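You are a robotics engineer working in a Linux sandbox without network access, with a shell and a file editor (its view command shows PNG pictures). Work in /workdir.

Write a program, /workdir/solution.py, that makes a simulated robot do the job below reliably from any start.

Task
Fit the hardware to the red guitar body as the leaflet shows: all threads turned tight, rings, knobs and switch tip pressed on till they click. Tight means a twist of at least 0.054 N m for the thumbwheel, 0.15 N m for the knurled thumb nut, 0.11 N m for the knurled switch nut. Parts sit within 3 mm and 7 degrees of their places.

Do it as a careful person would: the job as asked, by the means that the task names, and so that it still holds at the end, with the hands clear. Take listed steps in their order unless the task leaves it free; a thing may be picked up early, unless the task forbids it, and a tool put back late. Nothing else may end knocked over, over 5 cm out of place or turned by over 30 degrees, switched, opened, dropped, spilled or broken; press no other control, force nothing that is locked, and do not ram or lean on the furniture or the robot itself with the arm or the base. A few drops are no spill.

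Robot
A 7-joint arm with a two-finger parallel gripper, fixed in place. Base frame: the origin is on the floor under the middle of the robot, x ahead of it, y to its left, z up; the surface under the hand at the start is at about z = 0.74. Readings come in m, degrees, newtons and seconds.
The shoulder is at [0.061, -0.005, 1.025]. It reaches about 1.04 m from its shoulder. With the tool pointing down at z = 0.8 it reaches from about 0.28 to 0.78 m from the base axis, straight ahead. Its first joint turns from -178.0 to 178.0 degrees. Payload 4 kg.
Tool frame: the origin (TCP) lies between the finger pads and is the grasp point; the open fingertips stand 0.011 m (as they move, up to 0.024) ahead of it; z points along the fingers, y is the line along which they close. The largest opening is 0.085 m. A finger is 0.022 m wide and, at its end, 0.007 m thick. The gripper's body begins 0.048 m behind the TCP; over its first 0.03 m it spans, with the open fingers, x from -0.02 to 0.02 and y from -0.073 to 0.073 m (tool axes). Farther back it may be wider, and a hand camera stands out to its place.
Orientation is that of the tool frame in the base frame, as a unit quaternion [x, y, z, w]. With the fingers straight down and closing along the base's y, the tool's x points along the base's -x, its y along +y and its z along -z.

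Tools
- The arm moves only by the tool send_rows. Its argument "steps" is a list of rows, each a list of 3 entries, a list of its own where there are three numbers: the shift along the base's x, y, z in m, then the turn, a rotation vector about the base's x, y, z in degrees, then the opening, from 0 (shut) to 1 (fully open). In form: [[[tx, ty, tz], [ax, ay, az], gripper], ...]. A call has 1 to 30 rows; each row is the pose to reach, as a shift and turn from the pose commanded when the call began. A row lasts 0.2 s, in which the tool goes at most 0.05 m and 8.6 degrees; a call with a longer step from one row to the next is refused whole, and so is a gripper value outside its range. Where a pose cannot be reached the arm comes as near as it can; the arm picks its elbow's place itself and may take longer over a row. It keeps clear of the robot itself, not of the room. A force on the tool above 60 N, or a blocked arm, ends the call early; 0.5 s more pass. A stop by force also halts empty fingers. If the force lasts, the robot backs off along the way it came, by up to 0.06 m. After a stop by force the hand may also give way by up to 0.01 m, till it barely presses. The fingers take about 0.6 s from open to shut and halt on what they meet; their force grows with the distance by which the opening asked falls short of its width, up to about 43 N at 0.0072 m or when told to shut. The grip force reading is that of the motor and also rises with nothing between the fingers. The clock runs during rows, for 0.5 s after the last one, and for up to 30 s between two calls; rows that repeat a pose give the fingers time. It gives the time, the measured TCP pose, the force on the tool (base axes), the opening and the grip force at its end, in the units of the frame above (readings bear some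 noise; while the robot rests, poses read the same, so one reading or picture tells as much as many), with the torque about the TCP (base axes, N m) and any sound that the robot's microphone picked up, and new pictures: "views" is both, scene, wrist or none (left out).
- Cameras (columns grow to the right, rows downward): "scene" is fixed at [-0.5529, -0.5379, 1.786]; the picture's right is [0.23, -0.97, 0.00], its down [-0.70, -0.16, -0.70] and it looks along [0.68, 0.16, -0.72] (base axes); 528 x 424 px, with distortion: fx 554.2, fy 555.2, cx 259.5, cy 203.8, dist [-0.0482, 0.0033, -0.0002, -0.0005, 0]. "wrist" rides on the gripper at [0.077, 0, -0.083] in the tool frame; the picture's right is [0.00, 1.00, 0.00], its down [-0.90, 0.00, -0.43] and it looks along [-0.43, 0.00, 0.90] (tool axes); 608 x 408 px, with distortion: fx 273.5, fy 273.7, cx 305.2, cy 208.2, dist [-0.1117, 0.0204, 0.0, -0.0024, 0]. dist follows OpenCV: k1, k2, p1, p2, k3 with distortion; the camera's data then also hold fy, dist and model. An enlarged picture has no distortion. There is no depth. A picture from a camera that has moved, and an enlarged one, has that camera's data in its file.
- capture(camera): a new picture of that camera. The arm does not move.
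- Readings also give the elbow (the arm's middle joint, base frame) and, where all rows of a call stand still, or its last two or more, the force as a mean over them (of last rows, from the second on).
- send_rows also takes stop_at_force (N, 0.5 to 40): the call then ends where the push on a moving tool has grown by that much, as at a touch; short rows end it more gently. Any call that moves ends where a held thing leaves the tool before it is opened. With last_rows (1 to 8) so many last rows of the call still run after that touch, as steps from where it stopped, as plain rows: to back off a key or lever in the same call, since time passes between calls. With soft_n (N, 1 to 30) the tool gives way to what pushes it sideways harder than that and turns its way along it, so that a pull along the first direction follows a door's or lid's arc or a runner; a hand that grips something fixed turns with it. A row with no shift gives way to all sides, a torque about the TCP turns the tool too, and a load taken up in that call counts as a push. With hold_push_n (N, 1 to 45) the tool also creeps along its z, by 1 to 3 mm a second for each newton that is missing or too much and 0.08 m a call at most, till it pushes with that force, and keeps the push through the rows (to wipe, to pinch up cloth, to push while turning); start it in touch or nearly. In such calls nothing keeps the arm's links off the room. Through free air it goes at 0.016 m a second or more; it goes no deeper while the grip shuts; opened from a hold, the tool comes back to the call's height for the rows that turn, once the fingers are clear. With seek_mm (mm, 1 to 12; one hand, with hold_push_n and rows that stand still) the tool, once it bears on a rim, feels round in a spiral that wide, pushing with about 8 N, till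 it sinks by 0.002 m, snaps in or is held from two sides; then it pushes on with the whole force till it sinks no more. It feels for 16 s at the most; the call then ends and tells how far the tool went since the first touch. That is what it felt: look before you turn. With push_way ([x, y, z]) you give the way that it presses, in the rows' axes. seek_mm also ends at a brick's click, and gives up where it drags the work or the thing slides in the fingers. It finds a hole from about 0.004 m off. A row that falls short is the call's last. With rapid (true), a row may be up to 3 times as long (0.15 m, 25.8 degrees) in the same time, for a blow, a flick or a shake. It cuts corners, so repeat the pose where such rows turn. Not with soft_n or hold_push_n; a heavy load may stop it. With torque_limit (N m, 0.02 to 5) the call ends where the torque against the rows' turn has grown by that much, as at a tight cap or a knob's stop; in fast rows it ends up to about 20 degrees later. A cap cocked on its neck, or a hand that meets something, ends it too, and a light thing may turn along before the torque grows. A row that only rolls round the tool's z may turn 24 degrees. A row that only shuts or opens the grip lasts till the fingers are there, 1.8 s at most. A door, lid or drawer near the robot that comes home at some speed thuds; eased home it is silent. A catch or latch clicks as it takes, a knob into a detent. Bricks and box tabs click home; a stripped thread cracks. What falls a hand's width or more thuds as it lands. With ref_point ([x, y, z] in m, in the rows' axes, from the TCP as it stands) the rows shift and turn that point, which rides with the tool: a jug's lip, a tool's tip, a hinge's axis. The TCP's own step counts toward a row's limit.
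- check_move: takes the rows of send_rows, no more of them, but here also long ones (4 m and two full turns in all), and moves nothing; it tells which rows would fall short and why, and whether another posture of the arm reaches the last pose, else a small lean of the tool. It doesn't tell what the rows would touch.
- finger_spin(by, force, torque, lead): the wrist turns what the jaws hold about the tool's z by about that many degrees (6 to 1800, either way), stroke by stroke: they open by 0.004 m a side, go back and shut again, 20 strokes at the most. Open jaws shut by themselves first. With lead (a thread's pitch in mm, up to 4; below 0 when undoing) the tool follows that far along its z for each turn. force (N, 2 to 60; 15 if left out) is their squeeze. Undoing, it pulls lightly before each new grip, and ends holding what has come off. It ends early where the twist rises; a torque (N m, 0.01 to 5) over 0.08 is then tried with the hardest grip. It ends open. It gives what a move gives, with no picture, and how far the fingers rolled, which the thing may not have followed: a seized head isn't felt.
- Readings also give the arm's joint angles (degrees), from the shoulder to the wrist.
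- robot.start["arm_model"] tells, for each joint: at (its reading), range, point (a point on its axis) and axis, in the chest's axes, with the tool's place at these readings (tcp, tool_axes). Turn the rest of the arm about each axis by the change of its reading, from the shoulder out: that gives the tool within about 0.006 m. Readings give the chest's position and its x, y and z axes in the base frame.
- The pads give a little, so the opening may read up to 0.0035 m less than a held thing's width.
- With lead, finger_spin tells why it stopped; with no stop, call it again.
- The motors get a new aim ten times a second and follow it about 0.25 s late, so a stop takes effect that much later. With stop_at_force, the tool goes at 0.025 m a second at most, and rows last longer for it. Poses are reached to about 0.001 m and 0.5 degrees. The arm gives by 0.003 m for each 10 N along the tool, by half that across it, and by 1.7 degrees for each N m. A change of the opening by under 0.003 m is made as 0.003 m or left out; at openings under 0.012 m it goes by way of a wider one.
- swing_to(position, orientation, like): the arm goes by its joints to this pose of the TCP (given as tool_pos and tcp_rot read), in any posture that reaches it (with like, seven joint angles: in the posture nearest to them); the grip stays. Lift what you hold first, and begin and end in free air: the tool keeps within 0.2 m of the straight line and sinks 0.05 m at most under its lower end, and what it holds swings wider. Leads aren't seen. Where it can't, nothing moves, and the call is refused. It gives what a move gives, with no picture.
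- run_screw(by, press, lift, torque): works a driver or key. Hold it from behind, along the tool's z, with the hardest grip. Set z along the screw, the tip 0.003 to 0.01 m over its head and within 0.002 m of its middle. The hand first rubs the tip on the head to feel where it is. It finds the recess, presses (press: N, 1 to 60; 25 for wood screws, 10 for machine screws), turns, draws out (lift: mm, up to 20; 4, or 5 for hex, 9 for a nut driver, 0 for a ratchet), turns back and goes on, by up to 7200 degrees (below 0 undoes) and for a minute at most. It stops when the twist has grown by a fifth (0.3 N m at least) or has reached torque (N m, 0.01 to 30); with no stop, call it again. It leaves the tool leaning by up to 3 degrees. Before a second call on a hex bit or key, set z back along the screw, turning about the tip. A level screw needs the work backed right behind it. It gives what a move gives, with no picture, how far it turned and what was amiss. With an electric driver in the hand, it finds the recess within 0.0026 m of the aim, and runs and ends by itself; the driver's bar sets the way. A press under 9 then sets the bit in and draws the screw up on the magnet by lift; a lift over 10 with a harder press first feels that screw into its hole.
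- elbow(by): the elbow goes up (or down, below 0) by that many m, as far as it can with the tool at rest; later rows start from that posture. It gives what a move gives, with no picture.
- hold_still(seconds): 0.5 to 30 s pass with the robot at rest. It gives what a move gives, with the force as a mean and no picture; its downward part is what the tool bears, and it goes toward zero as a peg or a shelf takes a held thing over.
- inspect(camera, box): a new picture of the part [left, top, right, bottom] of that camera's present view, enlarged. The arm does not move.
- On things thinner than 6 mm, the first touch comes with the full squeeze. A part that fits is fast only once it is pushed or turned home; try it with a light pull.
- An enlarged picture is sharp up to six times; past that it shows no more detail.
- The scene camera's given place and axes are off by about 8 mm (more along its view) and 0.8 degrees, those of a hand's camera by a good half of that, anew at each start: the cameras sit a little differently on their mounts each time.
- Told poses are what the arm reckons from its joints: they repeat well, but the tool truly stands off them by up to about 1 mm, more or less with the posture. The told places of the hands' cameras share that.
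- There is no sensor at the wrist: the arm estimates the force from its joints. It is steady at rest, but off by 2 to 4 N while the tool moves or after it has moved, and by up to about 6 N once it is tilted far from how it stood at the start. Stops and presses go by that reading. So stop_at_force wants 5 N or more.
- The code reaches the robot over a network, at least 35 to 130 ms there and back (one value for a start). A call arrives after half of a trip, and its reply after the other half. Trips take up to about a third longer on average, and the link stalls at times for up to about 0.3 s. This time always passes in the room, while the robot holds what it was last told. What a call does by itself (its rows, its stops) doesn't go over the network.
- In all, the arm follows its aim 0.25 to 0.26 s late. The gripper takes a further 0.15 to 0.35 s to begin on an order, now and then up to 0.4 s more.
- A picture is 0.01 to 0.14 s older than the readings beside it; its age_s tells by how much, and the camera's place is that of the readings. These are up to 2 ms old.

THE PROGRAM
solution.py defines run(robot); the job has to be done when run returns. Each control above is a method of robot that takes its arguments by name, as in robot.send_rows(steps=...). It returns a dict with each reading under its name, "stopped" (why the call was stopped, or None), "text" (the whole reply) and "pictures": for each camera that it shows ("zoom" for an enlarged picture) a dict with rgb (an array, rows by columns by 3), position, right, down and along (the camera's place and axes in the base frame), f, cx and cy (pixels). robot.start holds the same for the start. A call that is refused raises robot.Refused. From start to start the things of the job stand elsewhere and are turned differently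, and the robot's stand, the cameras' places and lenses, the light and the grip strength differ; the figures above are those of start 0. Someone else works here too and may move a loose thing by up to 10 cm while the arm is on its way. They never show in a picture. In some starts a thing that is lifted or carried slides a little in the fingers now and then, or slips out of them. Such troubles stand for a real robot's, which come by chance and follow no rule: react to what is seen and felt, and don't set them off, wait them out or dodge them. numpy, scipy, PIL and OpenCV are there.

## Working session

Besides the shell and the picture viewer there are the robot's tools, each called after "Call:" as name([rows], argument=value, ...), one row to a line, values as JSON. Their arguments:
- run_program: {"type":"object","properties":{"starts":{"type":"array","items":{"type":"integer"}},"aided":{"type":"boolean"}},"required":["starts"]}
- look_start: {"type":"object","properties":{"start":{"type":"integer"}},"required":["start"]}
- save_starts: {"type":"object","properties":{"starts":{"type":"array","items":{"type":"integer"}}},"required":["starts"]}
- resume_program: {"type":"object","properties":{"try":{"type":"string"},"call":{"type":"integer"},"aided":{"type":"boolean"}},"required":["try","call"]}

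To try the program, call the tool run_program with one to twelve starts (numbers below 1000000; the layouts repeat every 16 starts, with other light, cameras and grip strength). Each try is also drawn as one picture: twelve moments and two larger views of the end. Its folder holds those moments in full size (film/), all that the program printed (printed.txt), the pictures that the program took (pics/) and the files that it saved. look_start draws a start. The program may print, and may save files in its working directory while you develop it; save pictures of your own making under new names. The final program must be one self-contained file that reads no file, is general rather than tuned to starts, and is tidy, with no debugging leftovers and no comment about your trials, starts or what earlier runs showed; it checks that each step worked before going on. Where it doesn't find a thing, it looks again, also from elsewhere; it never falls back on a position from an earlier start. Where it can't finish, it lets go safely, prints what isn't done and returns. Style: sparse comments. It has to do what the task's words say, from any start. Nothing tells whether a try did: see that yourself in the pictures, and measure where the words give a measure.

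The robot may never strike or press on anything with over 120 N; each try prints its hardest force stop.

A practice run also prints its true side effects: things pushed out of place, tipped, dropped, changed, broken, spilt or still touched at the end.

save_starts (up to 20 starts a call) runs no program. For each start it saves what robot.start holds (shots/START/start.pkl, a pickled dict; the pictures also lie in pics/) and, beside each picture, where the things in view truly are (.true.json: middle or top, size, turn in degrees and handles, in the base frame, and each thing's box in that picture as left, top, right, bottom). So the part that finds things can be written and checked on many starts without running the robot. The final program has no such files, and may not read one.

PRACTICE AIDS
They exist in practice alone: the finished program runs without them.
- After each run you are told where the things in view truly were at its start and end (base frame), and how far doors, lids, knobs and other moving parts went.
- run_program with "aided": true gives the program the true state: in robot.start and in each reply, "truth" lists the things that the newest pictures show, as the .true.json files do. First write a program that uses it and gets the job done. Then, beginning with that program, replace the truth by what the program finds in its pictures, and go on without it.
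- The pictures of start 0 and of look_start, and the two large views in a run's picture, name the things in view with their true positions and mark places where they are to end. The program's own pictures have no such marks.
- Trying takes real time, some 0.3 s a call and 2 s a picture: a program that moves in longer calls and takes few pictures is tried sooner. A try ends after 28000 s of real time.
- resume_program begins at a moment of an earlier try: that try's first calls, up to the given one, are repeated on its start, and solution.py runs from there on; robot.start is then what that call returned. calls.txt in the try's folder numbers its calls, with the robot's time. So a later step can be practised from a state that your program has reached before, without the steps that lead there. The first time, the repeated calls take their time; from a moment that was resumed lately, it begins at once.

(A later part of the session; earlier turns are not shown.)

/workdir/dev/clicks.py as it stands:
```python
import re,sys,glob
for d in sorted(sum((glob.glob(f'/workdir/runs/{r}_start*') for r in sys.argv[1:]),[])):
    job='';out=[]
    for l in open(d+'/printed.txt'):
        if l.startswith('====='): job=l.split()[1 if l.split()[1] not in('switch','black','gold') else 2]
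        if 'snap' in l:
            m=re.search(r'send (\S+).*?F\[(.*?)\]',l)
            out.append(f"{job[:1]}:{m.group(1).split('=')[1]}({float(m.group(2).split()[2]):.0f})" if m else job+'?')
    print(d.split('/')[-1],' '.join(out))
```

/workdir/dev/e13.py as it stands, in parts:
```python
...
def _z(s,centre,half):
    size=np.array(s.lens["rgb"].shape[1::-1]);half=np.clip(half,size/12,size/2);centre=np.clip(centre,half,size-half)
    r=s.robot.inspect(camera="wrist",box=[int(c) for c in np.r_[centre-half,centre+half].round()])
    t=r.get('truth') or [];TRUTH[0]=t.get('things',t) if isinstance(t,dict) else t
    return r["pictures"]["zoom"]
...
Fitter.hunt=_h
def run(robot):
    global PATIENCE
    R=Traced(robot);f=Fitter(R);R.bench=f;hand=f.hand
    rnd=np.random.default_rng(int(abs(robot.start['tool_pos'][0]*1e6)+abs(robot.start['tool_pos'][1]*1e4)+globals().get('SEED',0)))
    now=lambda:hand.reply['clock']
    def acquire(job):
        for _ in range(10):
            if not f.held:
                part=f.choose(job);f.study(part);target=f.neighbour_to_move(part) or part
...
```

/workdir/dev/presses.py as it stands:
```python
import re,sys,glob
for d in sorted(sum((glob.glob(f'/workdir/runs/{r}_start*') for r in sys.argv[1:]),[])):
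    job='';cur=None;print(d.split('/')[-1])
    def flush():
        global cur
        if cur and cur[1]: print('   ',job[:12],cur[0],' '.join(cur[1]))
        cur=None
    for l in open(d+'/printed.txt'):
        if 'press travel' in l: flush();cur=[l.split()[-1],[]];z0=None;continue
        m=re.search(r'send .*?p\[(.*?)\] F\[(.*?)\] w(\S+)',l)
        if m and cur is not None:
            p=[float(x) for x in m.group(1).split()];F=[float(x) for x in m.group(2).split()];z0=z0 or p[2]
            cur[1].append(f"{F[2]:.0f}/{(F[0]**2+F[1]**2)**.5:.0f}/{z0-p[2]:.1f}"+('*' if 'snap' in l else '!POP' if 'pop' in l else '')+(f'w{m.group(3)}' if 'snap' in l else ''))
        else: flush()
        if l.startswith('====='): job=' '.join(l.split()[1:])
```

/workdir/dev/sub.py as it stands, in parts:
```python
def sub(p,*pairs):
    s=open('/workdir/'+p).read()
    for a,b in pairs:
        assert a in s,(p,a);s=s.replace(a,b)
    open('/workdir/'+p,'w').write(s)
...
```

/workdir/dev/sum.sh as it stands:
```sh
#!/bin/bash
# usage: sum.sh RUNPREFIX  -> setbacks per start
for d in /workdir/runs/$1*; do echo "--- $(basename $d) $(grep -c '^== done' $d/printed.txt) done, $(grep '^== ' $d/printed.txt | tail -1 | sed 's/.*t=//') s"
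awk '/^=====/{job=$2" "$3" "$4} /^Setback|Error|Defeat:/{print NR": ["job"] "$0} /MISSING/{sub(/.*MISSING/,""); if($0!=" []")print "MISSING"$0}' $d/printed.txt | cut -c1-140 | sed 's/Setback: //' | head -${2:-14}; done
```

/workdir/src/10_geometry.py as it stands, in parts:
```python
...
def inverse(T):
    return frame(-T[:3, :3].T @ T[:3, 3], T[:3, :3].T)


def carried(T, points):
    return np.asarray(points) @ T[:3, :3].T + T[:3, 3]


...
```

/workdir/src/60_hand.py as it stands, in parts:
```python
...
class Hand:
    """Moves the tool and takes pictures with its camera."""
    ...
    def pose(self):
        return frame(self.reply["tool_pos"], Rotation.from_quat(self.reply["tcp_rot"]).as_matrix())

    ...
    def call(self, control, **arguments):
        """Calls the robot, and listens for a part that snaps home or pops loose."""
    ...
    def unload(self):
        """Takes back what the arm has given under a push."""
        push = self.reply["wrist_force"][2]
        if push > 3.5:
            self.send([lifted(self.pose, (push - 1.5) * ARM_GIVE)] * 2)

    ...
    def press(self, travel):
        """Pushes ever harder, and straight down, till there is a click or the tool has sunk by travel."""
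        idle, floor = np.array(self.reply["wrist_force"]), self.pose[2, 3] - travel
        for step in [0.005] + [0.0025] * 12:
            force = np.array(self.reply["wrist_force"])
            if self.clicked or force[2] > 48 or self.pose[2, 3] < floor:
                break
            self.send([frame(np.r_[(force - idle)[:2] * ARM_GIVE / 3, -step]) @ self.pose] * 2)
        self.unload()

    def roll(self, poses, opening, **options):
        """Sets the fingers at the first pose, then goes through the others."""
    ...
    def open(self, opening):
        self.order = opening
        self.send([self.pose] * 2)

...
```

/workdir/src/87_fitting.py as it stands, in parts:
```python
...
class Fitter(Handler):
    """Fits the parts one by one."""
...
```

```bash
cd /workdir && for d in runs/02[0-6]_* runs/034*; do echo -n "$(basename $d):$(grep -c '^   #.*held thing left' $d/printed.txt)/$(grep -c '^Setback' $d/printed.txt) "; done; echo; grep -h "^Setback" runs/02[56]_*/printed.txt | cut -c1-70 | sed 's/row [0-9]*//' | sort | uniq -c | sort -rn | head -20; for d in runs/02[56]* runs/034*; do echo -n "$(basename $d):$(grep check_hold $d/printed.txt | awk '{s=$0; sub(/.*shift \[/,"",s); sub(/\].*/,"",s); split(s,a," "); if (a[3]>1||a[3]<-1) n++} END{print n+0}') "; done
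```

```text
020_start1:1/9 020_start3:0/9 020_start7:0/8 020_start9:3/8 021_start0:15/10 021_start11:1/2 021_start5:3/5 021_start7:2/1 022_start10:0/10 022_start2:0/0 022_start4:0/15 022_start6:0/10 023_start6:0/0 024_start6:0/0 025_start20:2/5 025_start22:0/2 025_start26:4/10 025_start27:0/1 025_start28:2/3 025_start30:0/1 026_start17:1/3 026_start18:1/14 026_start19:2/14 026_start21:1/2 026_start23:0/14 026_start24:0/1 026_start25:0/1 026_start29:3/14 026_start31:1/14 026_start32:0/0 034_start34:0/0 034_start35:1/2 034_start36:0/0 034_start37:0/0 034_start38:0/6 034_start39:0/0 034_start40:1/1 034_start41:1/0 034_start42:1/1 034_start43:1/1 034_start45:0/0 034_start47:0/0 
     22 Setback: the thumb nut did not come up.
     21 Setback: the tailpiece cannot be gripped where it seems to lie.
     14 Setback: the arm was held up on its way (out of reach).
      7 Setback: the arm was held up on its way (stopped in : the held t
      4 Setback: the tailpiece has slipped out of the fingers.
      4 Setback: the pad has slipped out of the fingers.
      4 Setback: the arm was held up on its way (stopped in : the held th
      2 Setback: the thumb nut was not gripped.
      2 Setback: the thumb nut is not in its place.
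      2 Setback: the thumb nut cannot be gripped where it seems to lie.
      2 Setback: the ring has slipped out of the fingers.
      2 Setback: the pickguard was not gripped.
      1 Setback: the thumbwheel is not where it was.
      1 Setback: the thumbwheel has slipped out of the fingers.
      1 Setback: the thumb nut is not where it was.
      1 Setback: the tailpiece was not gripped.
      1 Setback: the tailpiece is not where it was.
      1 Setback: the tailpiece is not in its place.
      1 Setback: the tailpiece did not go on.
      1 Setback: the pickup is not where it was.
025_start20:1 025_start22:0 025_start26:0 025_start27:0 025_start28:0 025_start30:0 026_start17:1 026_start18:0 026_start19:0 026_start21:0 026_start23:0 026_start24:1 026_start25:0 026_start29:0 026_start31:1 026_start32:0 034_start34:1 034_start35:0 034_start36:0 034_start37:0 034_start38:0 034_start39:0 034_start40:1 034_start41:0 034_start42:0 034_start43:0 034_start45:0 034_start47:0 
```

```bash
cd /workdir && python3 - <<'E'
exec(open('dev/sub.py').read())
sub('src/60_hand.py',('''-step]) @ self.pose] * 2)
        self.unload()
''','''-step]) @ self.pose] * 2)
        self.unload()
        self.unload()
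'''))
s=open('dev/e13.py').read()
open('dev/truth.py','w').write(s[:s.index('def run(robot)')].replace('''r=s.robot.inspect(camera="wrist",box''','''r=s.call("inspect",camera="wrist",box'''))
E
cat > dev/e14.py <<'E'
PATIENCE=4600
ARM=[None,None,0]
_grasp=Fitter.grasp
def _g(s,part,grip):
    if ARM[1] is None: ARM[1]=np.random.default_rng(int(abs(s.robot.start['tool_pos'][0]*1e6)+abs(s.robot.start['tool_pos'][1]*1e4)+globals().get('SEED',0)))
    ARM[0]=None;_grasp(s,part,grip)
    if ARM[1].random()<globals().get('ODDS',.3) and s.hand.reply['clock']<3600: ARM[0]=int(ARM[1].integers(1,30))
Fitter.grasp=_g
_send=Hand.send
def _s(s,poses,openings=None,**o):
    f=s.robot.bench
    if ARM[0] is None or not f.held or o or openings: return _send(s,poses,openings,**o)
    if len(poses)<ARM[0]: ARM[0]-=len(poses);return _send(s,poses)
    k=ARM[0];ARM[0]=None;w=s.width;more=poses[k:k+1] or poses[k-1:k]
    _send(s,poses[:k]+more,[s.order]*max(0,k-2)+[min(w+.006,.085)]*min(3,k+1))
    if s.width<w+.003: _send(s,[s.pose]*2,[min(w+.006,.085)]*2)
    _send(s,[s.pose]*3);ARM[2]+=1
    print('DROP',f.held.kind.name,carried(inverse(f.table),s.pose[:3,3])*1e3,f"t={s.reply['clock']:.0f} w={s.width*1e3:.0f}")
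    s.reply['stopped']='the held thing left the tool';return s.reply['stopped']
Hand.send=_s
E
./mk.sh dev/devtools.py dev/truth.py dev/e14.py dev/e10.py; du -sh runs; df -h /workdir | tail -1
```

```text
4.7G	runs
/dev/vda        252G  6.3G   75G   8% /
```

Call:
run_program(starts=[48,49,50,51,52,53,54,55,56,59,60,62], aided=true)

```text
start 48: the program ran to its end; ended at 3416 s after 1760 calls; force stops 0; side effects: none; picture: runs/036_start48/film.png
truly, at the start (base frame, m): pickup pad middle [0.151, -0.432, 0.744], turned -133.0 degrees; silver pickup middle [0.024, -0.487, 0.751], turned 65.0 degrees; pickup pad middle [0.521, -0.099, 0.744], turned -130.0 degrees; black pickup middle [0.56, 0.051, 0.751], turned -163.0 degrees; guitar bridge middle [0.711, -0.276, 0.747], turned -122.0 degrees; tailpiece middle [0.798, -0.285, 0.747], turned 29.0 degrees; switch washer middle [0.162, -0.609, 0.746], turned -128.0 degrees; pickguard middle [0.286, -0.637, 0.749], turned -135.0 degrees; pickup ring middle [0.194, -0.532, 0.743], turned 26.0 degrees; pickup ring middle [0.595, -0.164, 0.743], turned -128.0 degrees; thumbwheel middle [0.614, -0.08, 0.747], turned -138.0 degrees; knurled thumb nut middle [0.707, -0.124, 0.745], turned -99.0 degrees; thumbwheel middle [0.655, -0.041, 0.744], turned -141.0 degrees; knurled thumb nut middle [0.526, -0.008, 0.745], turned -150.0 degrees; gold knob middle [0.104, -0.554, 0.747], turned -91.0 degrees; gold knob middle [0.71, -0.208, 0.747], turned -126.0 degrees
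truly, at the end (base frame, m): silver pickup middle [0.359, -0.382, 0.785], turned 45.0 degrees; black pickup middle [0.423, -0.318, 0.785], turned 45.0 degrees; guitar bridge middle [0.453, -0.287, 0.801], turned -135.0 degrees; tailpiece middle [0.485, -0.255, 0.795], turned 45.0 degrees; switch washer middle [0.365, -0.506, 0.787], turned -51.0 degrees; pickguard middle [0.304, -0.332, 0.794], turned -135.0 degrees; pickup ring middle [0.423, -0.318, 0.79], turned 45.0 degrees; pickup ring middle [0.359, -0.381, 0.79], turned 45.0 degrees; thumbwheel middle [0.427, -0.26, 0.792], turned -98.0 degrees; knurled thumb nut middle [0.456, -0.226, 0.801], turned -147.0 degrees; thumbwheel middle [0.48, -0.313, 0.792], turned -146.0 degrees; knurled thumb nut middle [0.514, -0.284, 0.801], turned 145.0 degrees; gold knob middle [0.35, -0.26, 0.795], turned -49.0 degrees; gold knob middle [0.369, -0.211, 0.795], turned -142.0 degrees; black knob middle [0.405, -0.175, 0.795], turned 117.0 degrees; black knob middle [0.456, -0.165, 0.795], turned -150.0 degrees
                                                                                                                                                                                                                                                                                                                                                                                                                                                                                                                                                                                                                                                                                                                                                                                                                                                                                                                                                                                                                                                                                                                                                                                                                                                                                                                                                                            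                                                                                                                                                                                                                                                                                                                                                                                                                                                                                                                                                                                                                                                                                                                                                                                                                                                                                                                                                                                                                                                                                                                                                                                                             
FITTED 20

start 49: the program ran to its end; ended at 2010 s after 967 calls; force stops 0; side effects: none; picture: runs/036_start49/film.png
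truly, at the start (base frame, m): pickup pad middle [0.525, -0.259, 0.744], turned -121.0 degrees; silver pickup middle [0.48, -0.343, 0.751], turned -74.0 degrees; pickup pad middle [0.431, 0.246, 0.744], turned -103.0 degrees; black pickup middle [0.439, 0.342, 0.751], turned -87.0 degrees; guitar bridge middle [0.781, 0.284, 0.747], turned -38.0 degrees; tailpiece middle [0.702, 0.321, 0.747], turned -179.0 degrees; switch washer middle [0.589, -0.342, 0.749], turned -90.0 degrees; pickguard middle [0.703, -0.298, 0.749], turned -90.0 degrees; pickup ring middle [0.646, -0.407, 0.745], turned 76.0 degrees; pickup ring middle [0.62, 0.258, 0.743], turned -116.0 degrees; thumbwheel middle [0.529, 0.33, 0.751], turned -90.0 degrees; knurled thumb nut middle [0.635, 0.356, 0.745], turned -35.0 degrees; thumbwheel middle [0.529, 0.38, 0.751], turned -90.0 degrees; knurled thumb nut middle [0.383, 0.191, 0.745], turned 98.0 degrees; gold knob middle [0.405, -0.421, 0.747], turned -155.0 degrees; gold knob middle [0.802, 0.371, 0.747], turned 88.0 degrees
truly, at the end (base frame, m): silver pickup middle [0.575, -0.066, 0.785], turned -90.0 degrees; black pickup middle [0.574, 0.024, 0.785], turned -90.0 degrees; guitar bridge middle [0.573, 0.068, 0.801], turned -90.0 degrees; tailpiece middle [0.573, 0.113, 0.795], turned -90.0 degrees; switch washer middle [0.666, -0.15, 0.787], turned -74.0 degrees; pickguard middle [0.501, -0.07, 0.794], turned -90.0 degrees; pickup ring middle [0.574, 0.024, 0.79], turned 90.0 degrees; pickup ring middle [0.574, -0.066, 0.79], turned -90.0 degrees; thumbwheel middle [0.611, 0.068, 0.792], turned -114.0 degrees; knurled thumb nut middle [0.533, 0.112, 0.801], turned -59.0 degrees; thumbwheel middle [0.537, 0.068, 0.792], turned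 -152.0 degrees; knurled thumb nut middle [0.615, 0.112, 0.801], turned 57.0 degrees; gold knob middle [0.461, 0.062, 0.795], turned -95.0 degrees; gold knob middle [0.482, 0.014, 0.795], turned 61.0 degrees; black knob middle [0.461, 0.113, 0.795], turned -129.0 degrees; black knob middle [0.49, 0.156, 0.795], turned 133.0 degrees
                                                                                                                                                                                                                                                                                                                                                                                                                                                                                                                                                                                                                                                                                                                                                                                                                                                                                                                                                                                                                                                                                                                                                                                                                                                                                                                                                                                                                                                                                                                                                                                                                                                                                                                                                                                                                                                                                                                                                                                                                                                                                                                                                  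                                                                                                                                                                                                                                                                                                                                                                                                                                       
FITTED 20

start 50: the program ran to its end; ended at 2416 s after 1155 calls; force stops 0; side effects: none; picture: runs/036_start50/film.png
truly, at the start (base frame, m): pickup pad middle [0.077, -0.535, 0.744], turned 135.0 degrees; silver pickup middle [0.355, -0.71, 0.751], turned -147.0 degrees; pickup pad middle [0.489, -0.066, 0.744], turned -130.0 degrees; black pickup middle [0.539, -0.014, 0.751], turned 35.0 degrees; guitar bridge middle [0.698, -0.162, 0.747], turned -121.0 degrees; tailpiece middle [0.817, -0.29, 0.747], turned 110.0 degrees; switch washer middle [0.175, -0.588, 0.749], turned -135.0 degrees; pickguard middle [0.286, -0.637, 0.749], turned -135.0 degrees; pickup ring middle [0.233, -0.557, 0.743], turned -49.0 degrees; pickup ring middle [0.588, -0.151, 0.743], turned 35.0 degrees; thumbwheel middle [0.614, -0.078, 0.748], turned -130.0 degrees; knurled thumb nut middle [0.638, 0.032, 0.745], turned -76.0 degrees; thumbwheel middle [0.643, -0.035, 0.751], turned -135.0 degrees; knurled thumb nut middle [0.583, 0.023, 0.745], turned -24.0 degrees; gold knob middle [0.217, -0.719, 0.747], turned 60.0 degrees; gold knob middle [0.747, -0.249, 0.747], turned -177.0 degrees
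truly, at the end (base frame, m): silver pickup middle [0.36, -0.381, 0.785], turned -135.0 degrees; pickup pad middle [0.359, -0.381, 0.77], turned -134.0 degrees; black pickup middle [0.423, -0.316, 0.785], turned 46.0 degrees; guitar bridge middle [0.454, -0.286, 0.801], turned -134.0 degrees; tailpiece middle [0.484, -0.254, 0.795], turned -134.0 degrees; switch washer middle [0.367, -0.506, 0.787], turned -169.0 degrees; pickguard middle [0.304, -0.332, 0.794], turned -135.0 degrees; pickup ring middle [0.423, -0.316, 0.79], turned 46.0 degrees; pickup ring middle [0.36, -0.381, 0.79], turned 45.0 degrees; thumbwheel middle [0.427, -0.259, 0.792], turned -150.0 degrees; knurled thumb nut middle [0.455, -0.225, 0.801], turned -47.0 degrees; thumbwheel middle [0.48, -0.311, 0.792], turned -170.0 degrees; knurled thumb nut middle [0.514, -0.282, 0.801], turned -74.0 degrees; gold knob middle [0.35, -0.259, 0.795], turned 127.0 degrees; gold knob middle [0.369, -0.21, 0.795], turned 84.0 degrees; black knob middle [0.404, -0.174, 0.795], turned -48.0 degrees
                                                                                                                                                                                                                                                                                                                                                                                                                                                                                                                                                                                                                                                                                                                                                                                                                                                                                                                                                                                                                                                                                                                                                                                                                                                                                                                                                                           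                                                                                                                                                                                                                                                                                                                                                                                                                                                                                                                                                                                                                                                                                                                                                                                                                                                                                                                                                                                                                                                                                                                                                                                                              
FITTED 20

start 51: the program ran to its end; ended at 2199 s after 1080 calls; force stops 0; side effects: none; picture: runs/036_start51/film.png
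truly, at the start (base frame, m): pickup pad middle [0.038, -0.496, 0.744], turned -142.0 degrees; silver pickup middle [0.002, -0.571, 0.751], turned -138.0 degrees; pickup pad middle [0.432, -0.126, 0.744], turned -120.0 degrees; black pickup middle [0.502, -0.199, 0.751], turned -116.0 degrees; guitar bridge middle [0.531, -0.009, 0.747], turned 55.0 degrees; tailpiece middle [0.695, -0.263, 0.747], turned -163.0 degrees; switch washer middle [0.104, -0.658, 0.749], turned -135.0 degrees; pickguard middle [0.208, -0.692, 0.749], turned -130.0 degrees; pickup ring middle [0.145, -0.577, 0.743], turned -141.0 degrees; pickup ring middle [0.699, -0.393, 0.743], turned 37.0 degrees; thumbwheel middle [0.537, -0.141, 0.751], turned -135.0 degrees; knurled thumb nut middle [0.628, -0.213, 0.745], turned -71.0 degrees; thumbwheel middle [0.572, -0.105, 0.751], turned -135.0 degrees; knurled thumb nut middle [0.507, -0.093, 0.745], turned -141.0 degrees; gold knob middle [0.262, -0.805, 0.747], turned -119.0 degrees; gold knob middle [0.645, -0.153, 0.747], turned -148.0 degrees
truly, at the end (base frame, m): silver pickup middle [0.289, -0.451, 0.785], turned -134.0 degrees; black pickup middle [0.352, -0.387, 0.785], turned -134.0 degrees; guitar bridge middle [0.383, -0.355, 0.801], turned 46.0 degrees; tailpiece middle [0.413, -0.323, 0.795], turned -134.0 degrees; switch washer middle [0.295, -0.576, 0.787], turned -109.0 degrees; pickguard middle [0.233, -0.402, 0.794], turned -134.0 degrees; pickup ring middle [0.352, -0.387, 0.79], turned 46.0 degrees; pickup ring middle [0.289, -0.451, 0.79], turned 46.0 degrees; thumbwheel middle [0.409, -0.381, 0.792], turned -154.0 degrees; knurled thumb nut middle [0.384, -0.295, 0.801], turned -104.0 degrees; thumbwheel middle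 [0.356, -0.33, 0.792], turned 159.0 degrees; knurled thumb nut middle [0.443, -0.353, 0.801], turned -164.0 degrees; gold knob middle [0.279, -0.33, 0.795], turned -93.0 degrees; gold knob middle [0.298, -0.281, 0.795], turned -179.0 degrees; black knob middle [0.385, -0.234, 0.795], turned -89.0 degrees; black knob middle [0.334, -0.244, 0.795], turned -133.0 degrees
                                                                                                                                                                                                                                                                                                                                                                                                                                                                                                                                                                                                                                                                                                                                                                                                                                                                                                                                                                                                                                                                                                                                                                                                                                                                                                                                                                                                                                                                                                                                                                                                                                                                                                                                                                                                                                                                                                                                                                                                                                                                                                            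                                                                                                                                                                                                                                                                                                                                                                                                                                                                             
FITTED 20

start 52: the program ran to its end; ended at 4801 s after 1853 calls; force stops 0; side effects: none; picture: runs/036_start52/film.png
truly, at the start (base frame, m): pickup pad middle [0.422, -0.417, 0.744], turned 178.0 degrees; silver pickup middle [0.748, -0.551, 0.751], turned -81.0 degrees; pickup pad middle [0.348, 0.105, 0.744], turned 29.0 degrees; black pickup middle [0.409, 0.243, 0.751], turned 111.0 degrees; guitar bridge middle [0.787, 0.209, 0.747], turned 66.0 degrees; tailpiece middle [0.636, 0.202, 0.747], turned 66.0 degrees; switch washer middle [0.556, -0.511, 0.746], turned -94.0 degrees; pickguard middle [0.653, -0.446, 0.749], turned -88.0 degrees; pickup ring middle [0.507, -0.535, 0.745], turned 60.0 degrees; pickup ring middle [0.445, 0.127, 0.743], turned 145.0 degrees; thumbwheel middle [0.493, 0.184, 0.744], turned -95.0 degrees; knurled thumb nut middle [0.559, 0.108, 0.745], turned 10.0 degrees; thumbwheel middle [0.509, 0.227, 0.744], turned -81.0 degrees; knurled thumb nut middle [0.66, 0.275, 0.745], turned -115.0 degrees; gold knob middle [0.382, -0.501, 0.747], turned 127.0 degrees; gold knob middle [0.626, 0.117, 0.747], turned 166.0 degrees
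truly, at the end (base frame, m): pickup pad middle [0.422, -0.417, 0.744], turned 178.0 degrees; silver pickup middle [0.748, -0.551, 0.751], turned -81.0 degrees; pickup pad middle [0.348, 0.105, 0.744], turned 29.0 degrees; black pickup middle [0.409, 0.243, 0.751], turned 111.0 degrees; guitar bridge middle [0.787, 0.209, 0.747], turned 66.0 degrees; tailpiece middle [0.636, 0.202, 0.747], turned 66.0 degrees; switch washer middle [0.556, -0.511, 0.746], turned -94.0 degrees; pickguard middle [0.653, -0.446, 0.749], turned -88.0 degrees; pickup ring middle [0.507, -0.535, 0.745], turned 60.0 degrees; pickup ring middle [0.445, 0.127, 0.743], turned 145.0 degrees; thumbwheel middle [0.487, -0.081, 0.792], turned 39.0 degrees; knurled thumb nut middle [0.559, 0.108, 0.745], turned 10.0 degrees; thumbwheel middle [0.562, -0.081, 0.792], turned -93.0 degrees; knurled thumb nut middle [0.66, 0.275, 0.745], turned -115.0 degrees; gold knob middle [0.382, -0.501, 0.747], turned 127.0 degrees; gold knob middle [0.626, 0.117, 0.747], turned 166.0 degrees
                                                                                                                                                                                                                                                                                                                                                                                                                                                                                                                                                                                                                                                                                                                                                                                                                                                                                                                                                                                                                                                                                                                                                                                                                                                                                                                                                                                     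                                                                                                                                                                                                                                                                                                                                                                                                                                                                                                                                                                                                                                                                                                                                                                                                                                                                                                                                                                                                                                                                                                                                                                                                     
FITTED 1

start 53: the program ran to its end; ended at 4891 s after 1869 calls; force stops 0; side effects: none; picture: runs/036_start53/film.png
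truly, at the start (base frame, m): pickup pad middle [0.022, -0.655, 0.744], turned 1.0 degrees; silver pickup middle [0.076, -0.575, 0.751], turned -174.0 degrees; pickup pad middle [0.704, -0.121, 0.744], turned -108.0 degrees; black pickup middle [0.534, -0.015, 0.751], turned 0.0 degrees; guitar bridge middle [0.6, -0.273, 0.747], turned -141.0 degrees; tailpiece middle [0.709, -0.224, 0.747], turned -51.0 degrees; switch washer middle [0.139, -0.623, 0.749], turned -135.0 degrees; pickguard middle [0.251, -0.673, 0.749], turned -135.0 degrees; pickup ring middle [0.182, -0.573, 0.743], turned -135.0 degrees; pickup ring middle [0.529, -0.185, 0.743], turned -136.0 degrees; thumbwheel middle [0.58, -0.121, 0.744], turned -132.0 degrees; knurled thumb nut middle [0.489, -0.083, 0.745], turned 79.0 degrees; thumbwheel middle [0.634, -0.096, 0.745], turned -145.0 degrees; knurled thumb nut middle [0.652, -0.165, 0.745], turned 141.0 degrees; gold knob middle [0.312, -0.761, 0.747], turned 154.0 degrees; gold knob middle [0.756, -0.318, 0.747], turned 102.0 degrees
truly, at the end (base frame, m): pickup pad middle [0.022, -0.655, 0.744], turned 1.0 degrees; silver pickup middle [0.076, -0.575, 0.751], turned -174.0 degrees; pickup pad middle [0.704, -0.121, 0.744], turned -108.0 degrees; black pickup middle [0.534, -0.015, 0.751], turned 0.0 degrees; guitar bridge middle [0.6, -0.273, 0.747], turned -141.0 degrees; tailpiece middle [0.709, -0.224, 0.747], turned -51.0 degrees; switch washer middle [0.139, -0.623, 0.749], turned -135.0 degrees; pickguard middle [0.251, -0.673, 0.749], turned -135.0 degrees; pickup ring middle [0.182, -0.573, 0.743], turned -135.0 degrees; pickup ring middle [0.529, -0.185, 0.743], turned -136.0 degrees; thumbwheel middle [0.445, -0.348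, 0.792], turned -114.0 degrees; knurled thumb nut middle [0.489, -0.083, 0.745], turned 79.0 degrees; thumbwheel middle [0.393, -0.296, 0.792], turned 127.0 degrees; knurled thumb nut middle [0.652, -0.165, 0.745], turned 141.0 degrees; gold knob middle [0.312, -0.761, 0.747], turned 154.0 degrees; gold knob middle [0.756, -0.318, 0.747], turned 102.0 degrees
                                                                                                                                                                                                                                                                                                                                                                                                                                                                                                                                                                                                                                                                                                                                                                                                                                                                                                                                                                                                                                                                                                                                                                                                                                                                                                                                                                                                                                                                                                                                                                                                                                                                                                                                                                                                                                                                                                                                                                                                                                                                                                                     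                                                                                                                                                                                                                                                                                                                                                                                                                                                                     
FITTED 1

start 54: the program ran to its end; ended at 2234 s after 1084 calls; force stops 0; side effects: none; picture: runs/036_start54/film.png
truly, at the start (base frame, m): pickup pad middle [0.657, 0.363, 0.744], turned 32.0 degrees; silver pickup middle [0.42, 0.09, 0.751], turned -30.0 degrees; pickup pad middle [0.073, 0.79, 0.744], turned -44.0 degrees; black pickup middle [-0.071, 0.615, 0.751], turned -144.0 degrees; guitar bridge middle [0.182, 0.788, 0.747], turned 9.0 degrees; tailpiece middle [0.283, 0.84, 0.747], turned -178.0 degrees; switch washer middle [0.552, 0.21, 0.749], turned -45.0 degrees; pickguard middle [0.602, 0.322, 0.749], turned -45.0 degrees; pickup ring middle [0.48, 0.237, 0.743], turned -56.0 degrees; pickup ring middle [-0.007, 0.689, 0.744], turned 1.0 degrees; thumbwheel middle [0.034, 0.643, 0.751], turned -45.0 degrees; knurled thumb nut middle [0.004, 0.464, 0.745], turned 118.0 degrees; thumbwheel middle [0.008, 0.691, 0.748], turned -54.0 degrees; knurled thumb nut middle [0.169, 0.665, 0.745], turned -130.0 degrees; gold knob middle [0.584, 0.264, 0.748], turned -58.0 degrees; gold knob middle [0.027, 0.58, 0.747], turned -10.0 degrees
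truly, at the end (base frame, m): silver pickup middle [0.346, 0.395, 0.785], turned -45.0 degrees; pickup pad middle [0.347, 0.394, 0.77], turned -46.0 degrees; black pickup middle [0.282, 0.458, 0.785], turned 135.0 degrees; guitar bridge middle [0.252, 0.489, 0.801], turned -45.0 degrees; tailpiece middle [0.22, 0.52, 0.795], turned 134.0 degrees; switch washer middle [0.471, 0.4, 0.787], turned -27.0 degrees; pickguard middle [0.297, 0.339, 0.794], turned -45.0 degrees; pickup ring middle [0.346, 0.395, 0.79], turned -45.0 degrees; pickup ring middle [0.283, 0.458, 0.79], turned -45.0 degrees; thumbwheel middle [0.278, 0.516, 0.792], turned -136.0 degrees; knurled thumb nut middle [0.249, 0.55, 0.801], turned 59.0 degrees; thumbwheel middle [0.225, 0.463, 0.792], turned -37.0 degrees; knurled thumb nut middle [0.191, 0.492, 0.801], turned -163.0 degrees; gold knob middle [0.225, 0.386, 0.795], turned -20.0 degrees; gold knob middle [0.176, 0.405, 0.795], turned -27.0 degrees; black knob middle [0.13, 0.492, 0.795], turned 45.0 degrees
                                                                                                                                                                                                                                                                                                                                                                                                                                                                                                                                                                                                                                                                                                                                                                                                                                                                                                                                                                                                                                                                                                                                                                                                                                                                                                                                                                                                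                                                                                                                                                                                                                                                                                                                                                                                                                                                                                                                                                                                                                                                                                                                                                                                                                                                                                                                                                                                                                                                                                                                                                                                         
FITTED 20

start 55: the program ran to its end; ended at 2650 s after 1238 calls; force stops 0; side effects: none; picture: runs/036_start55/film.png
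truly, at the start (base frame, m): pickup pad middle [0.058, -0.561, 0.744], turned -130.0 degrees; silver pickup middle [0.05, -0.663, 0.751], turned -144.0 degrees; pickup pad middle [0.544, -0.095, 0.744], turned -110.0 degrees; black pickup middle [0.477, -0.157, 0.751], turned 66.0 degrees; guitar bridge middle [0.657, -0.344, 0.747], turned -102.0 degrees; tailpiece middle [0.714, -0.463, 0.747], turned -68.0 degrees; switch washer middle [0.104, -0.729, 0.749], turned -135.0 degrees; pickguard middle [0.216, -0.779, 0.749], turned -135.0 degrees; pickup ring middle [0.181, -0.688, 0.743], turned -137.0 degrees; pickup ring middle [0.513, -0.277, 0.743], turned -135.0 degrees; thumbwheel middle [0.549, -0.221, 0.744], turned -133.0 degrees; knurled thumb nut middle [0.399, -0.193, 0.745], turned -64.0 degrees; thumbwheel middle [0.572, -0.176, 0.751], turned -135.0 degrees; knurled thumb nut middle [0.481, -0.297, 0.745], turned -146.0 degrees; gold knob middle [0.341, -0.847, 0.747], turned -13.0 degrees; gold knob middle [0.765, -0.304, 0.747], turned 9.0 degrees
truly, at the end (base frame, m): pickup pad middle [0.289, -0.522, 0.77], turned -136.0 degrees; silver pickup middle [0.289, -0.522, 0.785], turned -135.0 degrees; black pickup middle [0.354, -0.458, 0.785], turned 45.0 degrees; guitar bridge middle [0.385, -0.427, 0.801], turned -135.0 degrees; tailpiece middle [0.416, -0.396, 0.795], turned 44.0 degrees; switch washer middle [0.294, -0.647, 0.787], turned -128.0 degrees; pickguard middle [0.235, -0.472, 0.794], turned -135.0 degrees; pickup ring middle [0.353, -0.459, 0.79], turned -135.0 degrees; pickup ring middle [0.289, -0.522, 0.79], turned -135.0 degrees; thumbwheel middle [0.411, -0.454, 0.792], turned -169.0 degrees; knurled thumb nut middle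 [0.445, -0.426, 0.801], turned -83.0 degrees; thumbwheel middle [0.359, -0.401, 0.792], turned -166.0 degrees; knurled thumb nut middle [0.387, -0.368, 0.801], turned 104.0 degrees; gold knob middle [0.282, -0.4, 0.795], turned 8.0 degrees; gold knob middle [0.301, -0.352, 0.795], turned -45.0 degrees; black knob middle [0.337, -0.316, 0.795], turned 165.0 degrees
                                                                                                                                                                                                                                                                                                                                                                                                                                                                                                                                                                                                                                                                                                                                                                                                                                                                                                                                                                                                                                                                                                                                                                                                                                                                                                                                                                                                                                                                                                                                                                                                                                                                                                                                                                                                                                                                                                                                                                                                                                                                                                                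                                                                                                                                                                                                                                                                                                                                                                                                                                                                         
FITTED 20

start 56: the program ran to its end; ended at 2662 s after 1275 calls; force stops 0; side effects: none; picture: runs/036_start56/film.png
truly, at the start (base frame, m): pickup pad middle [0.006, -0.52, 0.744], turned -135.0 degrees; silver pickup middle [-0.034, -0.6, 0.751], turned -16.0 degrees; pickup pad middle [0.38, -0.166, 0.744], turned -159.0 degrees; black pickup middle [0.439, -0.076, 0.751], turned -94.0 degrees; guitar bridge middle [0.681, -0.402, 0.747], turned -51.0 degrees; tailpiece middle [0.643, -0.289, 0.747], turned 146.0 degrees; switch washer middle [0.069, -0.694, 0.749], turned -135.0 degrees; pickguard middle [0.18, -0.743, 0.749], turned -135.0 degrees; pickup ring middle [0.079, -0.602, 0.743], turned 145.0 degrees; pickup ring middle [0.488, -0.273, 0.743], turned 41.0 degrees; thumbwheel middle [0.501, -0.176, 0.751], turned -135.0 degrees; knurled thumb nut middle [0.577, -0.342, 0.745], turned -90.0 degrees; thumbwheel middle [0.56, -0.168, 0.745], turned -125.0 degrees; knurled thumb nut middle [0.235, -0.233, 0.745], turned 77.0 degrees; gold knob middle [0.157, -0.668, 0.747], turned 139.0 degrees; gold knob middle [0.617, -0.184, 0.747], turned 174.0 degrees
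truly, at the end (base frame, m): silver pickup middle [0.254, -0.487, 0.785], turned 45.0 degrees; black pickup middle [0.317, -0.424, 0.785], turned -135.0 degrees; guitar bridge middle [0.348, -0.392, 0.801], turned -136.0 degrees; tailpiece middle [0.38, -0.361, 0.795], turned -136.0 degrees; switch washer middle [0.26, -0.612, 0.787], turned -122.0 degrees; pickguard middle [0.199, -0.437, 0.794], turned -135.0 degrees; pickup ring middle [0.318, -0.423, 0.79], turned -135.0 degrees; pickup ring middle [0.254, -0.487, 0.79], turned -135.0 degrees; thumbwheel middle [0.375, -0.419, 0.792], turned 152.0 degrees; knurled thumb nut middle [0.351, -0.332, 0.801], turned -127.0 degrees; thumbwheel middle [0.323, -0.366, 0.792], turned -147.0 degrees; knurled thumb nut middle [0.409, -0.39, 0.801], turned 64.0 degrees; gold knob middle [0.246, -0.365, 0.795], turned 164.0 degrees; gold knob middle [0.265, -0.316, 0.795], turned 132.0 degrees; black knob middle [0.301, -0.28, 0.795], turned 96.0 degrees; black knob middle [0.352, -0.271, 0.795], turned 101.0 degrees
                                                                                                                                                                                                                                                                                                                                                                                                                                                                                                                                                                                                                                                                                                                                                                                                                                                                                                                                                                                                                                                                                                                                                                                                                                                                                                                                                                       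                                                                                                                                                                                                                                                                                                                                                                                                                                                                                                                                                                                                                                                                                                                                                                                                                                                                                                                                                                                                                                                                                                                                                                                                                  
FITTED 20

start 59: the program ran to its end; ended at 2477 s after 1175 calls; force stops 0; side effects: none; picture: runs/036_start59/film.png
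truly, at the start (base frame, m): pickup pad middle [0.149, -0.51, 0.744], turned -38.0 degrees; silver pickup middle [0.068, -0.56, 0.751], turned -118.0 degrees; pickup pad middle [0.454, -0.107, 0.744], turned -136.0 degrees; black pickup middle [0.505, -0.011, 0.751], turned -16.0 degrees; guitar bridge middle [0.531, -0.186, 0.747], turned -143.0 degrees; tailpiece middle [0.699, -0.237, 0.747], turned -67.0 degrees; switch washer middle [0.164, -0.613, 0.749], turned -135.0 degrees; pickguard middle [0.257, -0.676, 0.749], turned -138.0 degrees; pickup ring middle [0.195, -0.598, 0.744], turned 94.0 degrees; pickup ring middle [0.612, -0.032, 0.744], turned 83.0 degrees; thumbwheel middle [0.572, -0.105, 0.751], turned -135.0 degrees; knurled thumb nut middle [0.589, -0.238, 0.745], turned 94.0 degrees; thumbwheel middle [0.625, -0.083, 0.744], turned -136.0 degrees; knurled thumb nut middle [0.335, -0.127, 0.745], turned -163.0 degrees; gold knob middle [-0.037, -0.551, 0.747], turned -47.0 degrees; gold knob middle [0.683, -0.138, 0.747], turned -17.0 degrees
truly, at the end (base frame, m): silver pickup middle [0.324, -0.415, 0.785], turned -135.0 degrees; black pickup middle [0.388, -0.351, 0.785], turned -134.0 degrees; guitar bridge middle [0.419, -0.32, 0.801], turned 46.0 degrees; tailpiece middle [0.449, -0.288, 0.795], turned -134.0 degrees; switch washer middle [0.33, -0.539, 0.787], turned 178.0 degrees; pickguard middle [0.269, -0.366, 0.794], turned -135.0 degrees; pickup ring middle [0.388, -0.351, 0.79], turned 46.0 degrees; pickup ring middle [0.324, -0.415, 0.79], turned 45.0 degrees; thumbwheel middle [0.445, -0.346, 0.792], turned -169.0 degrees; knurled thumb nut middle [0.421, -0.26, 0.801], turned 45.0 degrees; thumbwheel middle [0.392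, -0.294, 0.792], turned -163.0 degrees; knurled thumb nut middle [0.479, -0.318, 0.801], turned 161.0 degrees; gold knob middle [0.334, -0.245, 0.795], turned 15.0 degrees; gold knob middle [0.315, -0.293, 0.795], turned -160.0 degrees; black knob middle [0.421, -0.198, 0.795], turned -6.0 degrees; black knob middle [0.37, -0.208, 0.795], turned -146.0 degrees
                                                                                                                                                                                                                                                                                                                                                                                                                                                                                                                                                                                                                                                                                                                                                                                                                                                                                                                                                                                                                                                                                                                                                                                                                                                                                                                                                                                                                                                                                                                                                                                                                                                                                                                                                                                                                                                                                                                                                                                                                                                                                                                    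                                                                                                                                                                                                                                                                                                                                                                                                                                                                     
FITTED 20

start 60: the program ran to its end; ended at 2447 s after 1151 calls; force stops 0; side effects: none; picture: runs/036_start60/film.png
truly, at the start (base frame, m): pickup pad middle [0.541, -0.42, 0.744], turned 104.0 degrees; silver pickup middle [0.435, -0.452, 0.751], turned -87.0 degrees; pickup pad middle [0.383, 0.123, 0.744], turned -90.0 degrees; black pickup middle [0.359, 0.215, 0.751], turned 9.0 degrees; guitar bridge middle [0.802, 0.189, 0.747], turned 49.0 degrees; tailpiece middle [0.768, 0.116, 0.747], turned -74.0 degrees; switch washer middle [0.549, -0.513, 0.746], turned -85.0 degrees; pickguard middle [0.653, -0.448, 0.749], turned -90.0 degrees; pickup ring middle [0.772, -0.488, 0.743], turned 85.0 degrees; pickup ring middle [0.495, 0.101, 0.743], turned -87.0 degrees; thumbwheel middle [0.479, 0.18, 0.751], turned -90.0 degrees; knurled thumb nut middle [0.41, 0.227, 0.745], turned 88.0 degrees; thumbwheel middle [0.494, 0.229, 0.744], turned -99.0 degrees; knurled thumb nut middle [0.344, 0.15, 0.745], turned -172.0 degrees; gold knob middle [0.355, -0.421, 0.747], turned -125.0 degrees; gold knob middle [0.675, 0.211, 0.747], turned -89.0 degrees
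truly, at the end (base frame, m): pickup pad middle [0.524, -0.215, 0.77], turned 89.0 degrees; silver pickup middle [0.523, -0.214, 0.785], turned -90.0 degrees; black pickup middle [0.524, -0.125, 0.785], turned -90.0 degrees; guitar bridge middle [0.524, -0.081, 0.801], turned 90.0 degrees; tailpiece middle [0.524, -0.036, 0.795], turned -91.0 degrees; switch washer middle [0.616, -0.299, 0.787], turned -41.0 degrees; pickguard middle [0.45, -0.218, 0.794], turned -91.0 degrees; pickup ring middle [0.524, -0.124, 0.79], turned -90.0 degrees; pickup ring middle [0.524, -0.214, 0.79], turned 90.0 degrees; thumbwheel middle [0.561, -0.081, 0.792], turned -161.0 degrees; knurled thumb nut middle [0.565, -0.037, 0.801], turned 63.0 degrees; thumbwheel middle [0.487, -0.08, 0.792], turned -109.0 degrees; knurled thumb nut middle [0.483, -0.036, 0.801], turned -123.0 degrees; gold knob middle [0.432, -0.134, 0.795], turned -90.0 degrees; gold knob middle [0.411, -0.086, 0.795], turned -118.0 degrees; black knob middle [0.411, -0.035, 0.795], turned -1.0 degrees
                                                                                                                                                                                                                                                                                                                                                                                                                                                                                                                                                                                                                                                                                                                                                                                                                                                                                                                                                                                                                                                                                                                                                                                                                                                                                                                                                                             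                                                                                                                                                                                                                                                                                                                                                                                                                                                                                                                                                                                                                                                                                                                                                                                                                                                                                                                                                                                                                                                                                                                                                                                                            
FITTED 20

start 62: the program ran to its end; ended at 3544 s after 1973 calls; force stops 0; side effects: none; picture: runs/036_start62/film.png
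truly, at the start (base frame, m): pickup pad middle [0.172, -0.551, 0.744], turned -136.0 degrees; silver pickup middle [0.079, -0.565, 0.751], turned -37.0 degrees; pickup pad middle [0.551, -0.165, 0.744], turned 131.0 degrees; black pickup middle [0.616, -0.099, 0.751], turned 139.0 degrees; guitar bridge middle [0.636, -0.312, 0.747], turned -135.0 degrees; tailpiece middle [0.764, -0.289, 0.747], turned 49.0 degrees; switch washer middle [0.208, -0.717, 0.746], turned -133.0 degrees; pickguard middle [0.322, -0.743, 0.749], turned -135.0 degrees; pickup ring middle [0.233, -0.643, 0.743], turned 33.0 degrees; pickup ring middle [0.659, -0.224, 0.744], turned -91.0 degrees; thumbwheel middle [0.643, -0.176, 0.751], turned -135.0 degrees; knurled thumb nut middle [0.416, -0.189, 0.745], turned 54.0 degrees; thumbwheel middle [0.679, -0.14, 0.751], turned -143.0 degrees; knurled thumb nut middle [0.519, -0.118, 0.745], turned 132.0 degrees; gold knob middle [0.115, -0.62, 0.747], turned -18.0 degrees; gold knob middle [0.722, -0.322, 0.747], turned -113.0 degrees
truly, at the end (base frame, m): silver pickup middle [0.395, -0.487, 0.785], turned 45.0 degrees; black pickup middle [0.458, -0.425, 0.785], turned 45.0 degrees; guitar bridge middle [0.489, -0.393, 0.801], turned -135.0 degrees; tailpiece middle [0.52, -0.361, 0.795], turned 44.0 degrees; switch washer middle [0.4, -0.612, 0.787], turned -111.0 degrees; pickguard middle [0.34, -0.438, 0.794], turned -135.0 degrees; pickup ring middle [0.458, -0.424, 0.79], turned 45.0 degrees; pickup ring middle [0.395, -0.488, 0.79], turned -135.0 degrees; thumbwheel middle [0.463, -0.367, 0.792], turned -110.0 degrees; knurled thumb nut middle [0.549, -0.391, 0.801], turned 19.0 degrees; thumbwheel middle [0.515, -0.419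, 0.792], turned -120.0 degrees; knurled thumb nut middle [0.492, -0.333, 0.801], turned 108.0 degrees; gold knob middle [0.405, -0.317, 0.795], turned 29.0 degrees; gold knob middle [0.386, -0.366, 0.795], turned -59.0 degrees; black knob middle [0.441, -0.281, 0.795], turned -18.0 degrees; black knob middle [0.492, -0.271, 0.795], turned 109.0 degrees
                                                                                                                                                                                                                                                                                                                                                                                                                                                                                                                                                                                                                                                                                                                                                                                                                                                                                                                                                                                                                                                                                                                                                                                                                                                                                                                                                                                                                                                                                                                                                                                                                                                                                                                                                                                                                                                                                                                                                                                                                                                                                                                            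                                                                                                                                                                                                                                                                                                                                                                                                                                                             
FITTED 20
```

```bash
cd /workdir; dev/sum.sh 036 9 | cut -c1-130; grep -c DROP runs/036*/printed.txt | tr '\n' ' '; grep -c "'pop'" runs/036*/printed.txt | cut -d: -f2 | tr '\n' ' '
```

```text
--- 036_start48 20 done, 3409 s
87: [switch nut (129,] the arm was held up on its way (the held thing left the tool).
103: [switch nut (129,] the arm was held up on its way (the held thing left the tool).
109: [switch nut (129,] the switch nut is not where it was.
149: [switch nut (129,] the switch nut had to be dragged to a better place.
171: [switch nut (129,] the switch nut had to be dragged to a better place.
209: [switch nut (129,] the switch nut cannot be gripped where it seems to lie.
319: [pad (-45, 0)] the pad has slipped out of the fingers.
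339: [pad (45, 0)] the arm was held up on its way (the held thing left the tool).
360: [pad (45, 0)] the arm was held up on its way (the held thing left the tool).
--- 036_start49 20 done, 2002 s
64: [tailpiece (-133, 0)] the tailpiece is not where it was.
206: [silver pickup (45,] the arm was held up on its way (the held thing left the tool).
334: [switch tip (129,] the arm was held up on its way (the held thing left the tool).
363: [black knob (-177,] the knob has slipped out of the fingers.
387: [black knob (-134,] the arm was held up on its way (out of reach).
--- 036_start50 20 done, 2406 s
63: [switch washer (129,] the arm was held up on its way (the held thing left the tool).
75: [switch washer (129,] the switch washer had to be dragged to a better place.
88: [switch washer (129,] the switch washer had to be dragged to a better place.
126: [tailpiece (-133, 0)] the tailpiece has slipped out of the fingers.
188: [thumb nut (-133,] the arm was held up on its way (the held thing left the tool).
240: [pad (45, 0)] the pad has slipped out of the fingers.
308: [ring (45, 0)] the arm was held up on its way (the held thing left the tool).
361: [bridge (-89, 0)] the arm was held up on its way (the held thing left the tool).
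443: [gold knob (-83,] the arm was held up on its way (the held thing left the tool).
--- 036_start51 20 done, 2191 s
37: [thumbwheel (-89, -37)] the arm was held up on its way (the held thing left the tool).
104: [switch nut (129,] the arm was held up on its way (the held thing left the tool).
141: [thumb nut (-133,] the thumb nut did not go on.
230: [silver pickup (45,] the arm was held up on its way (the held thing left the tool).
258: [ring (-45, 0)] the arm was held up on its way (the held thing left the tool).
337: [ring (45, 0)] the ring did not click.
376: [bridge (-89, 0)] the arm was held up on its way (the held thing left the tool).
468: [gold knob (-83,] the arm was held up on its way (the held thing left the tool).
--- 036_start52 1 done, 194 s
36: [thumbwheel (-89, -37)] the thumbwheel has slipped out of the fingers.
75: [thumbwheel (-89, -37)] the thumbwheel is not in its place.
100: [thumbwheel (-89, -37)] the thumbwheel is not in its place.
126: [thumbwheel (-89, -37)] the thumbwheel is not in its place.
154: [thumbwheel (-89, -37)] the thumbwheel is not in its place.
180: [thumbwheel (-89, -37)] the thumbwheel is not in its place.
204: [thumbwheel (-89, -37)] the thumbwheel is not in its place.
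230: [thumbwheel (-89, -37)] the thumbwheel is not in its place.
255: [thumbwheel (-89, -37)] the thumbwheel is not in its place.
--- 036_start53 1 done, 198 s
35: [thumbwheel (-89, -37)] the arm was held up on its way (the held thing left the tool).
75: [thumbwheel (-89, -37)] the thumbwheel is not in its place.
103: [thumbwheel (-89, -37)] the thumbwheel is not in its place.
126: [thumbwheel (-89, -37)] the thumbwheel is not in its place.
151: [thumbwheel (-89, -37)] the thumbwheel is not in its place.
179: [thumbwheel (-89, -37)] the thumbwheel is not in its place.
205: [thumbwheel (-89, -37)] the thumbwheel is not in its place.
232: [thumbwheel (-89, -37)] the thumbwheel is not in its place.
258: [thumbwheel (-89, -37)] the thumbwheel is not in its place.
--- 036_start54 20 done, 2226 s
MISSING ['thumbwheel']
50: [thumbwheel (-89, -37)] the thumbwheel has slipped out of the fingers.
91: [tailpiece (-133, 0)] the tailpiece was not gripped.
221: [pad (45, 0)] the pad has slipped out of the fingers.
322: [bridge (-89, 0)] the arm was held up on its way (the held thing left the tool).
332: [bridge (-89, 0)] the bridge is not where it was.
354: [bridge (-89, 0)] the arm was held up on its way (the held thing left the tool).
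417: [black knob (-177,] the arm was held up on its way (the held thing left the tool).
--- 036_start55 20 done, 2642 s
19: [thumbwheel (-89, 37)] the thumbwheel has slipped out of the fingers.
134: [thumb nut (-133,] the thumb nut has slipped out of the fingers.
220: [ring (-45, 0)] the arm was held up on its way (the held thing left the tool).
311: [switch tip (129,] the arm was held up on its way (the held thing left the tool).
355: [black knob (-177,] the arm was held up on its way (the held thing left the tool).
392: [black knob (-134,] the arm was held up on its way (the held thing left the tool).
407: [black knob (-134,] the arm was held up on its way (the held thing left the tool).
456: [gold knob (-83,] the arm was held up on its way (the held thing left the tool).
496: [gold knob (-35,] the arm was held up on its way (the held thing left the tool).
--- 036_start56 20 done, 2654 s
68: [tailpiece (-133, 0)] the tailpiece has slipped out of the fingers.
83: [tailpiece (-133, 0)] the tailpiece has slipped out of the fingers.
96: [tailpiece (-133, 0)] the tailpiece has something in the fingers' way.
131: [switch nut (129,] the arm was held up on its way (the held thing left the tool).
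145: [switch nut (129,] the arm was held up on its way (the held thing left the tool).
208: [thumb nut (-133,] the thumb nut has slipped out of the fingers.
261: [pad (-45, 0)] the pad has slipped out of the fingers.
318: [ring (-45, 0)] the ring has slipped out of the fingers.
497: [gold knob (-83,] the knob was not gripped.
--- 036_start59 20 done, 2467 s
69: [tailpiece (-133, 0)] the tailpiece has slipped out of the fingers.
215: [ring (-45, 0)] the arm was held up on its way (the held thing left the tool).
272: [ring (45, 0)] the ring has slipped out of the fingers.
322: [bridge (-89, 0)] the bridge has slipped out of the fingers.
402: [black knob (-177,] the arm was held up on its way (the held thing left the tool).
458: [gold knob (-83,] the arm was held up on its way (the held thing left the tool).
--- 036_start60 20 done, 2439 s
97: [switch nut (129,] the switch nut has slipped out of the fingers.
127: [thumb nut (-133,] the thumb nut has slipped out of the fingers.
191: [pad (45, 0)] the arm was held up on its way (the held thing left the tool).
320: [bridge (-89, 0)] the arm was held up on its way (the held thing left the tool).
361: [switch tip (129,] the arm was held up on its way (the held thing left the tool).
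413: [black knob (-177,] the knob has slipped out of the fingers.
--- 036_start62 20 done, 3536 s
19: [thumbwheel (-89, 37)] the thumbwheel has slipped out of the fingers.
85: [tailpiece (-133, 0)] the arm was held up on its way (the held thing left the tool).
198: [black pickup (-45,] the arm was held up on its way (the held thing left the tool).
238: [ring (-45, 0)] the ring has slipped out of the fingers.
268: [ring (45, 0)] the arm was held up on its way (the held thing left the tool).
303: [pickguard (48.8, -73.3)] the pickguard was not gripped.
352: [bridge (-89, 0)] the bridge has slipped out of the fingers.
451: [gold knob (-35,] the arm was held up on its way (the held thing left the tool).
465: [gold knob (-35,] the knob cannot be gripped where it seems to lie.
runs/036_start48/printed.txt:11 runs/036_start49/printed.txt:3 runs/036_start50/printed.txt:9 runs/036_start51/printed.txt:8 runs/036_start52/printed.txt:1 runs/036_start53/printed.txt:1 runs/036_start54/printed.txt:5 runs/036_start55/printed.txt:11 runs/036_start56/printed.txt:6 runs/036_start59/printed.txt:6 runs/036_start60/printed.txt:6 runs/036_start62/printed.txt:8 0 0 0 0 0 0 0 0 0 0 0 0 
```

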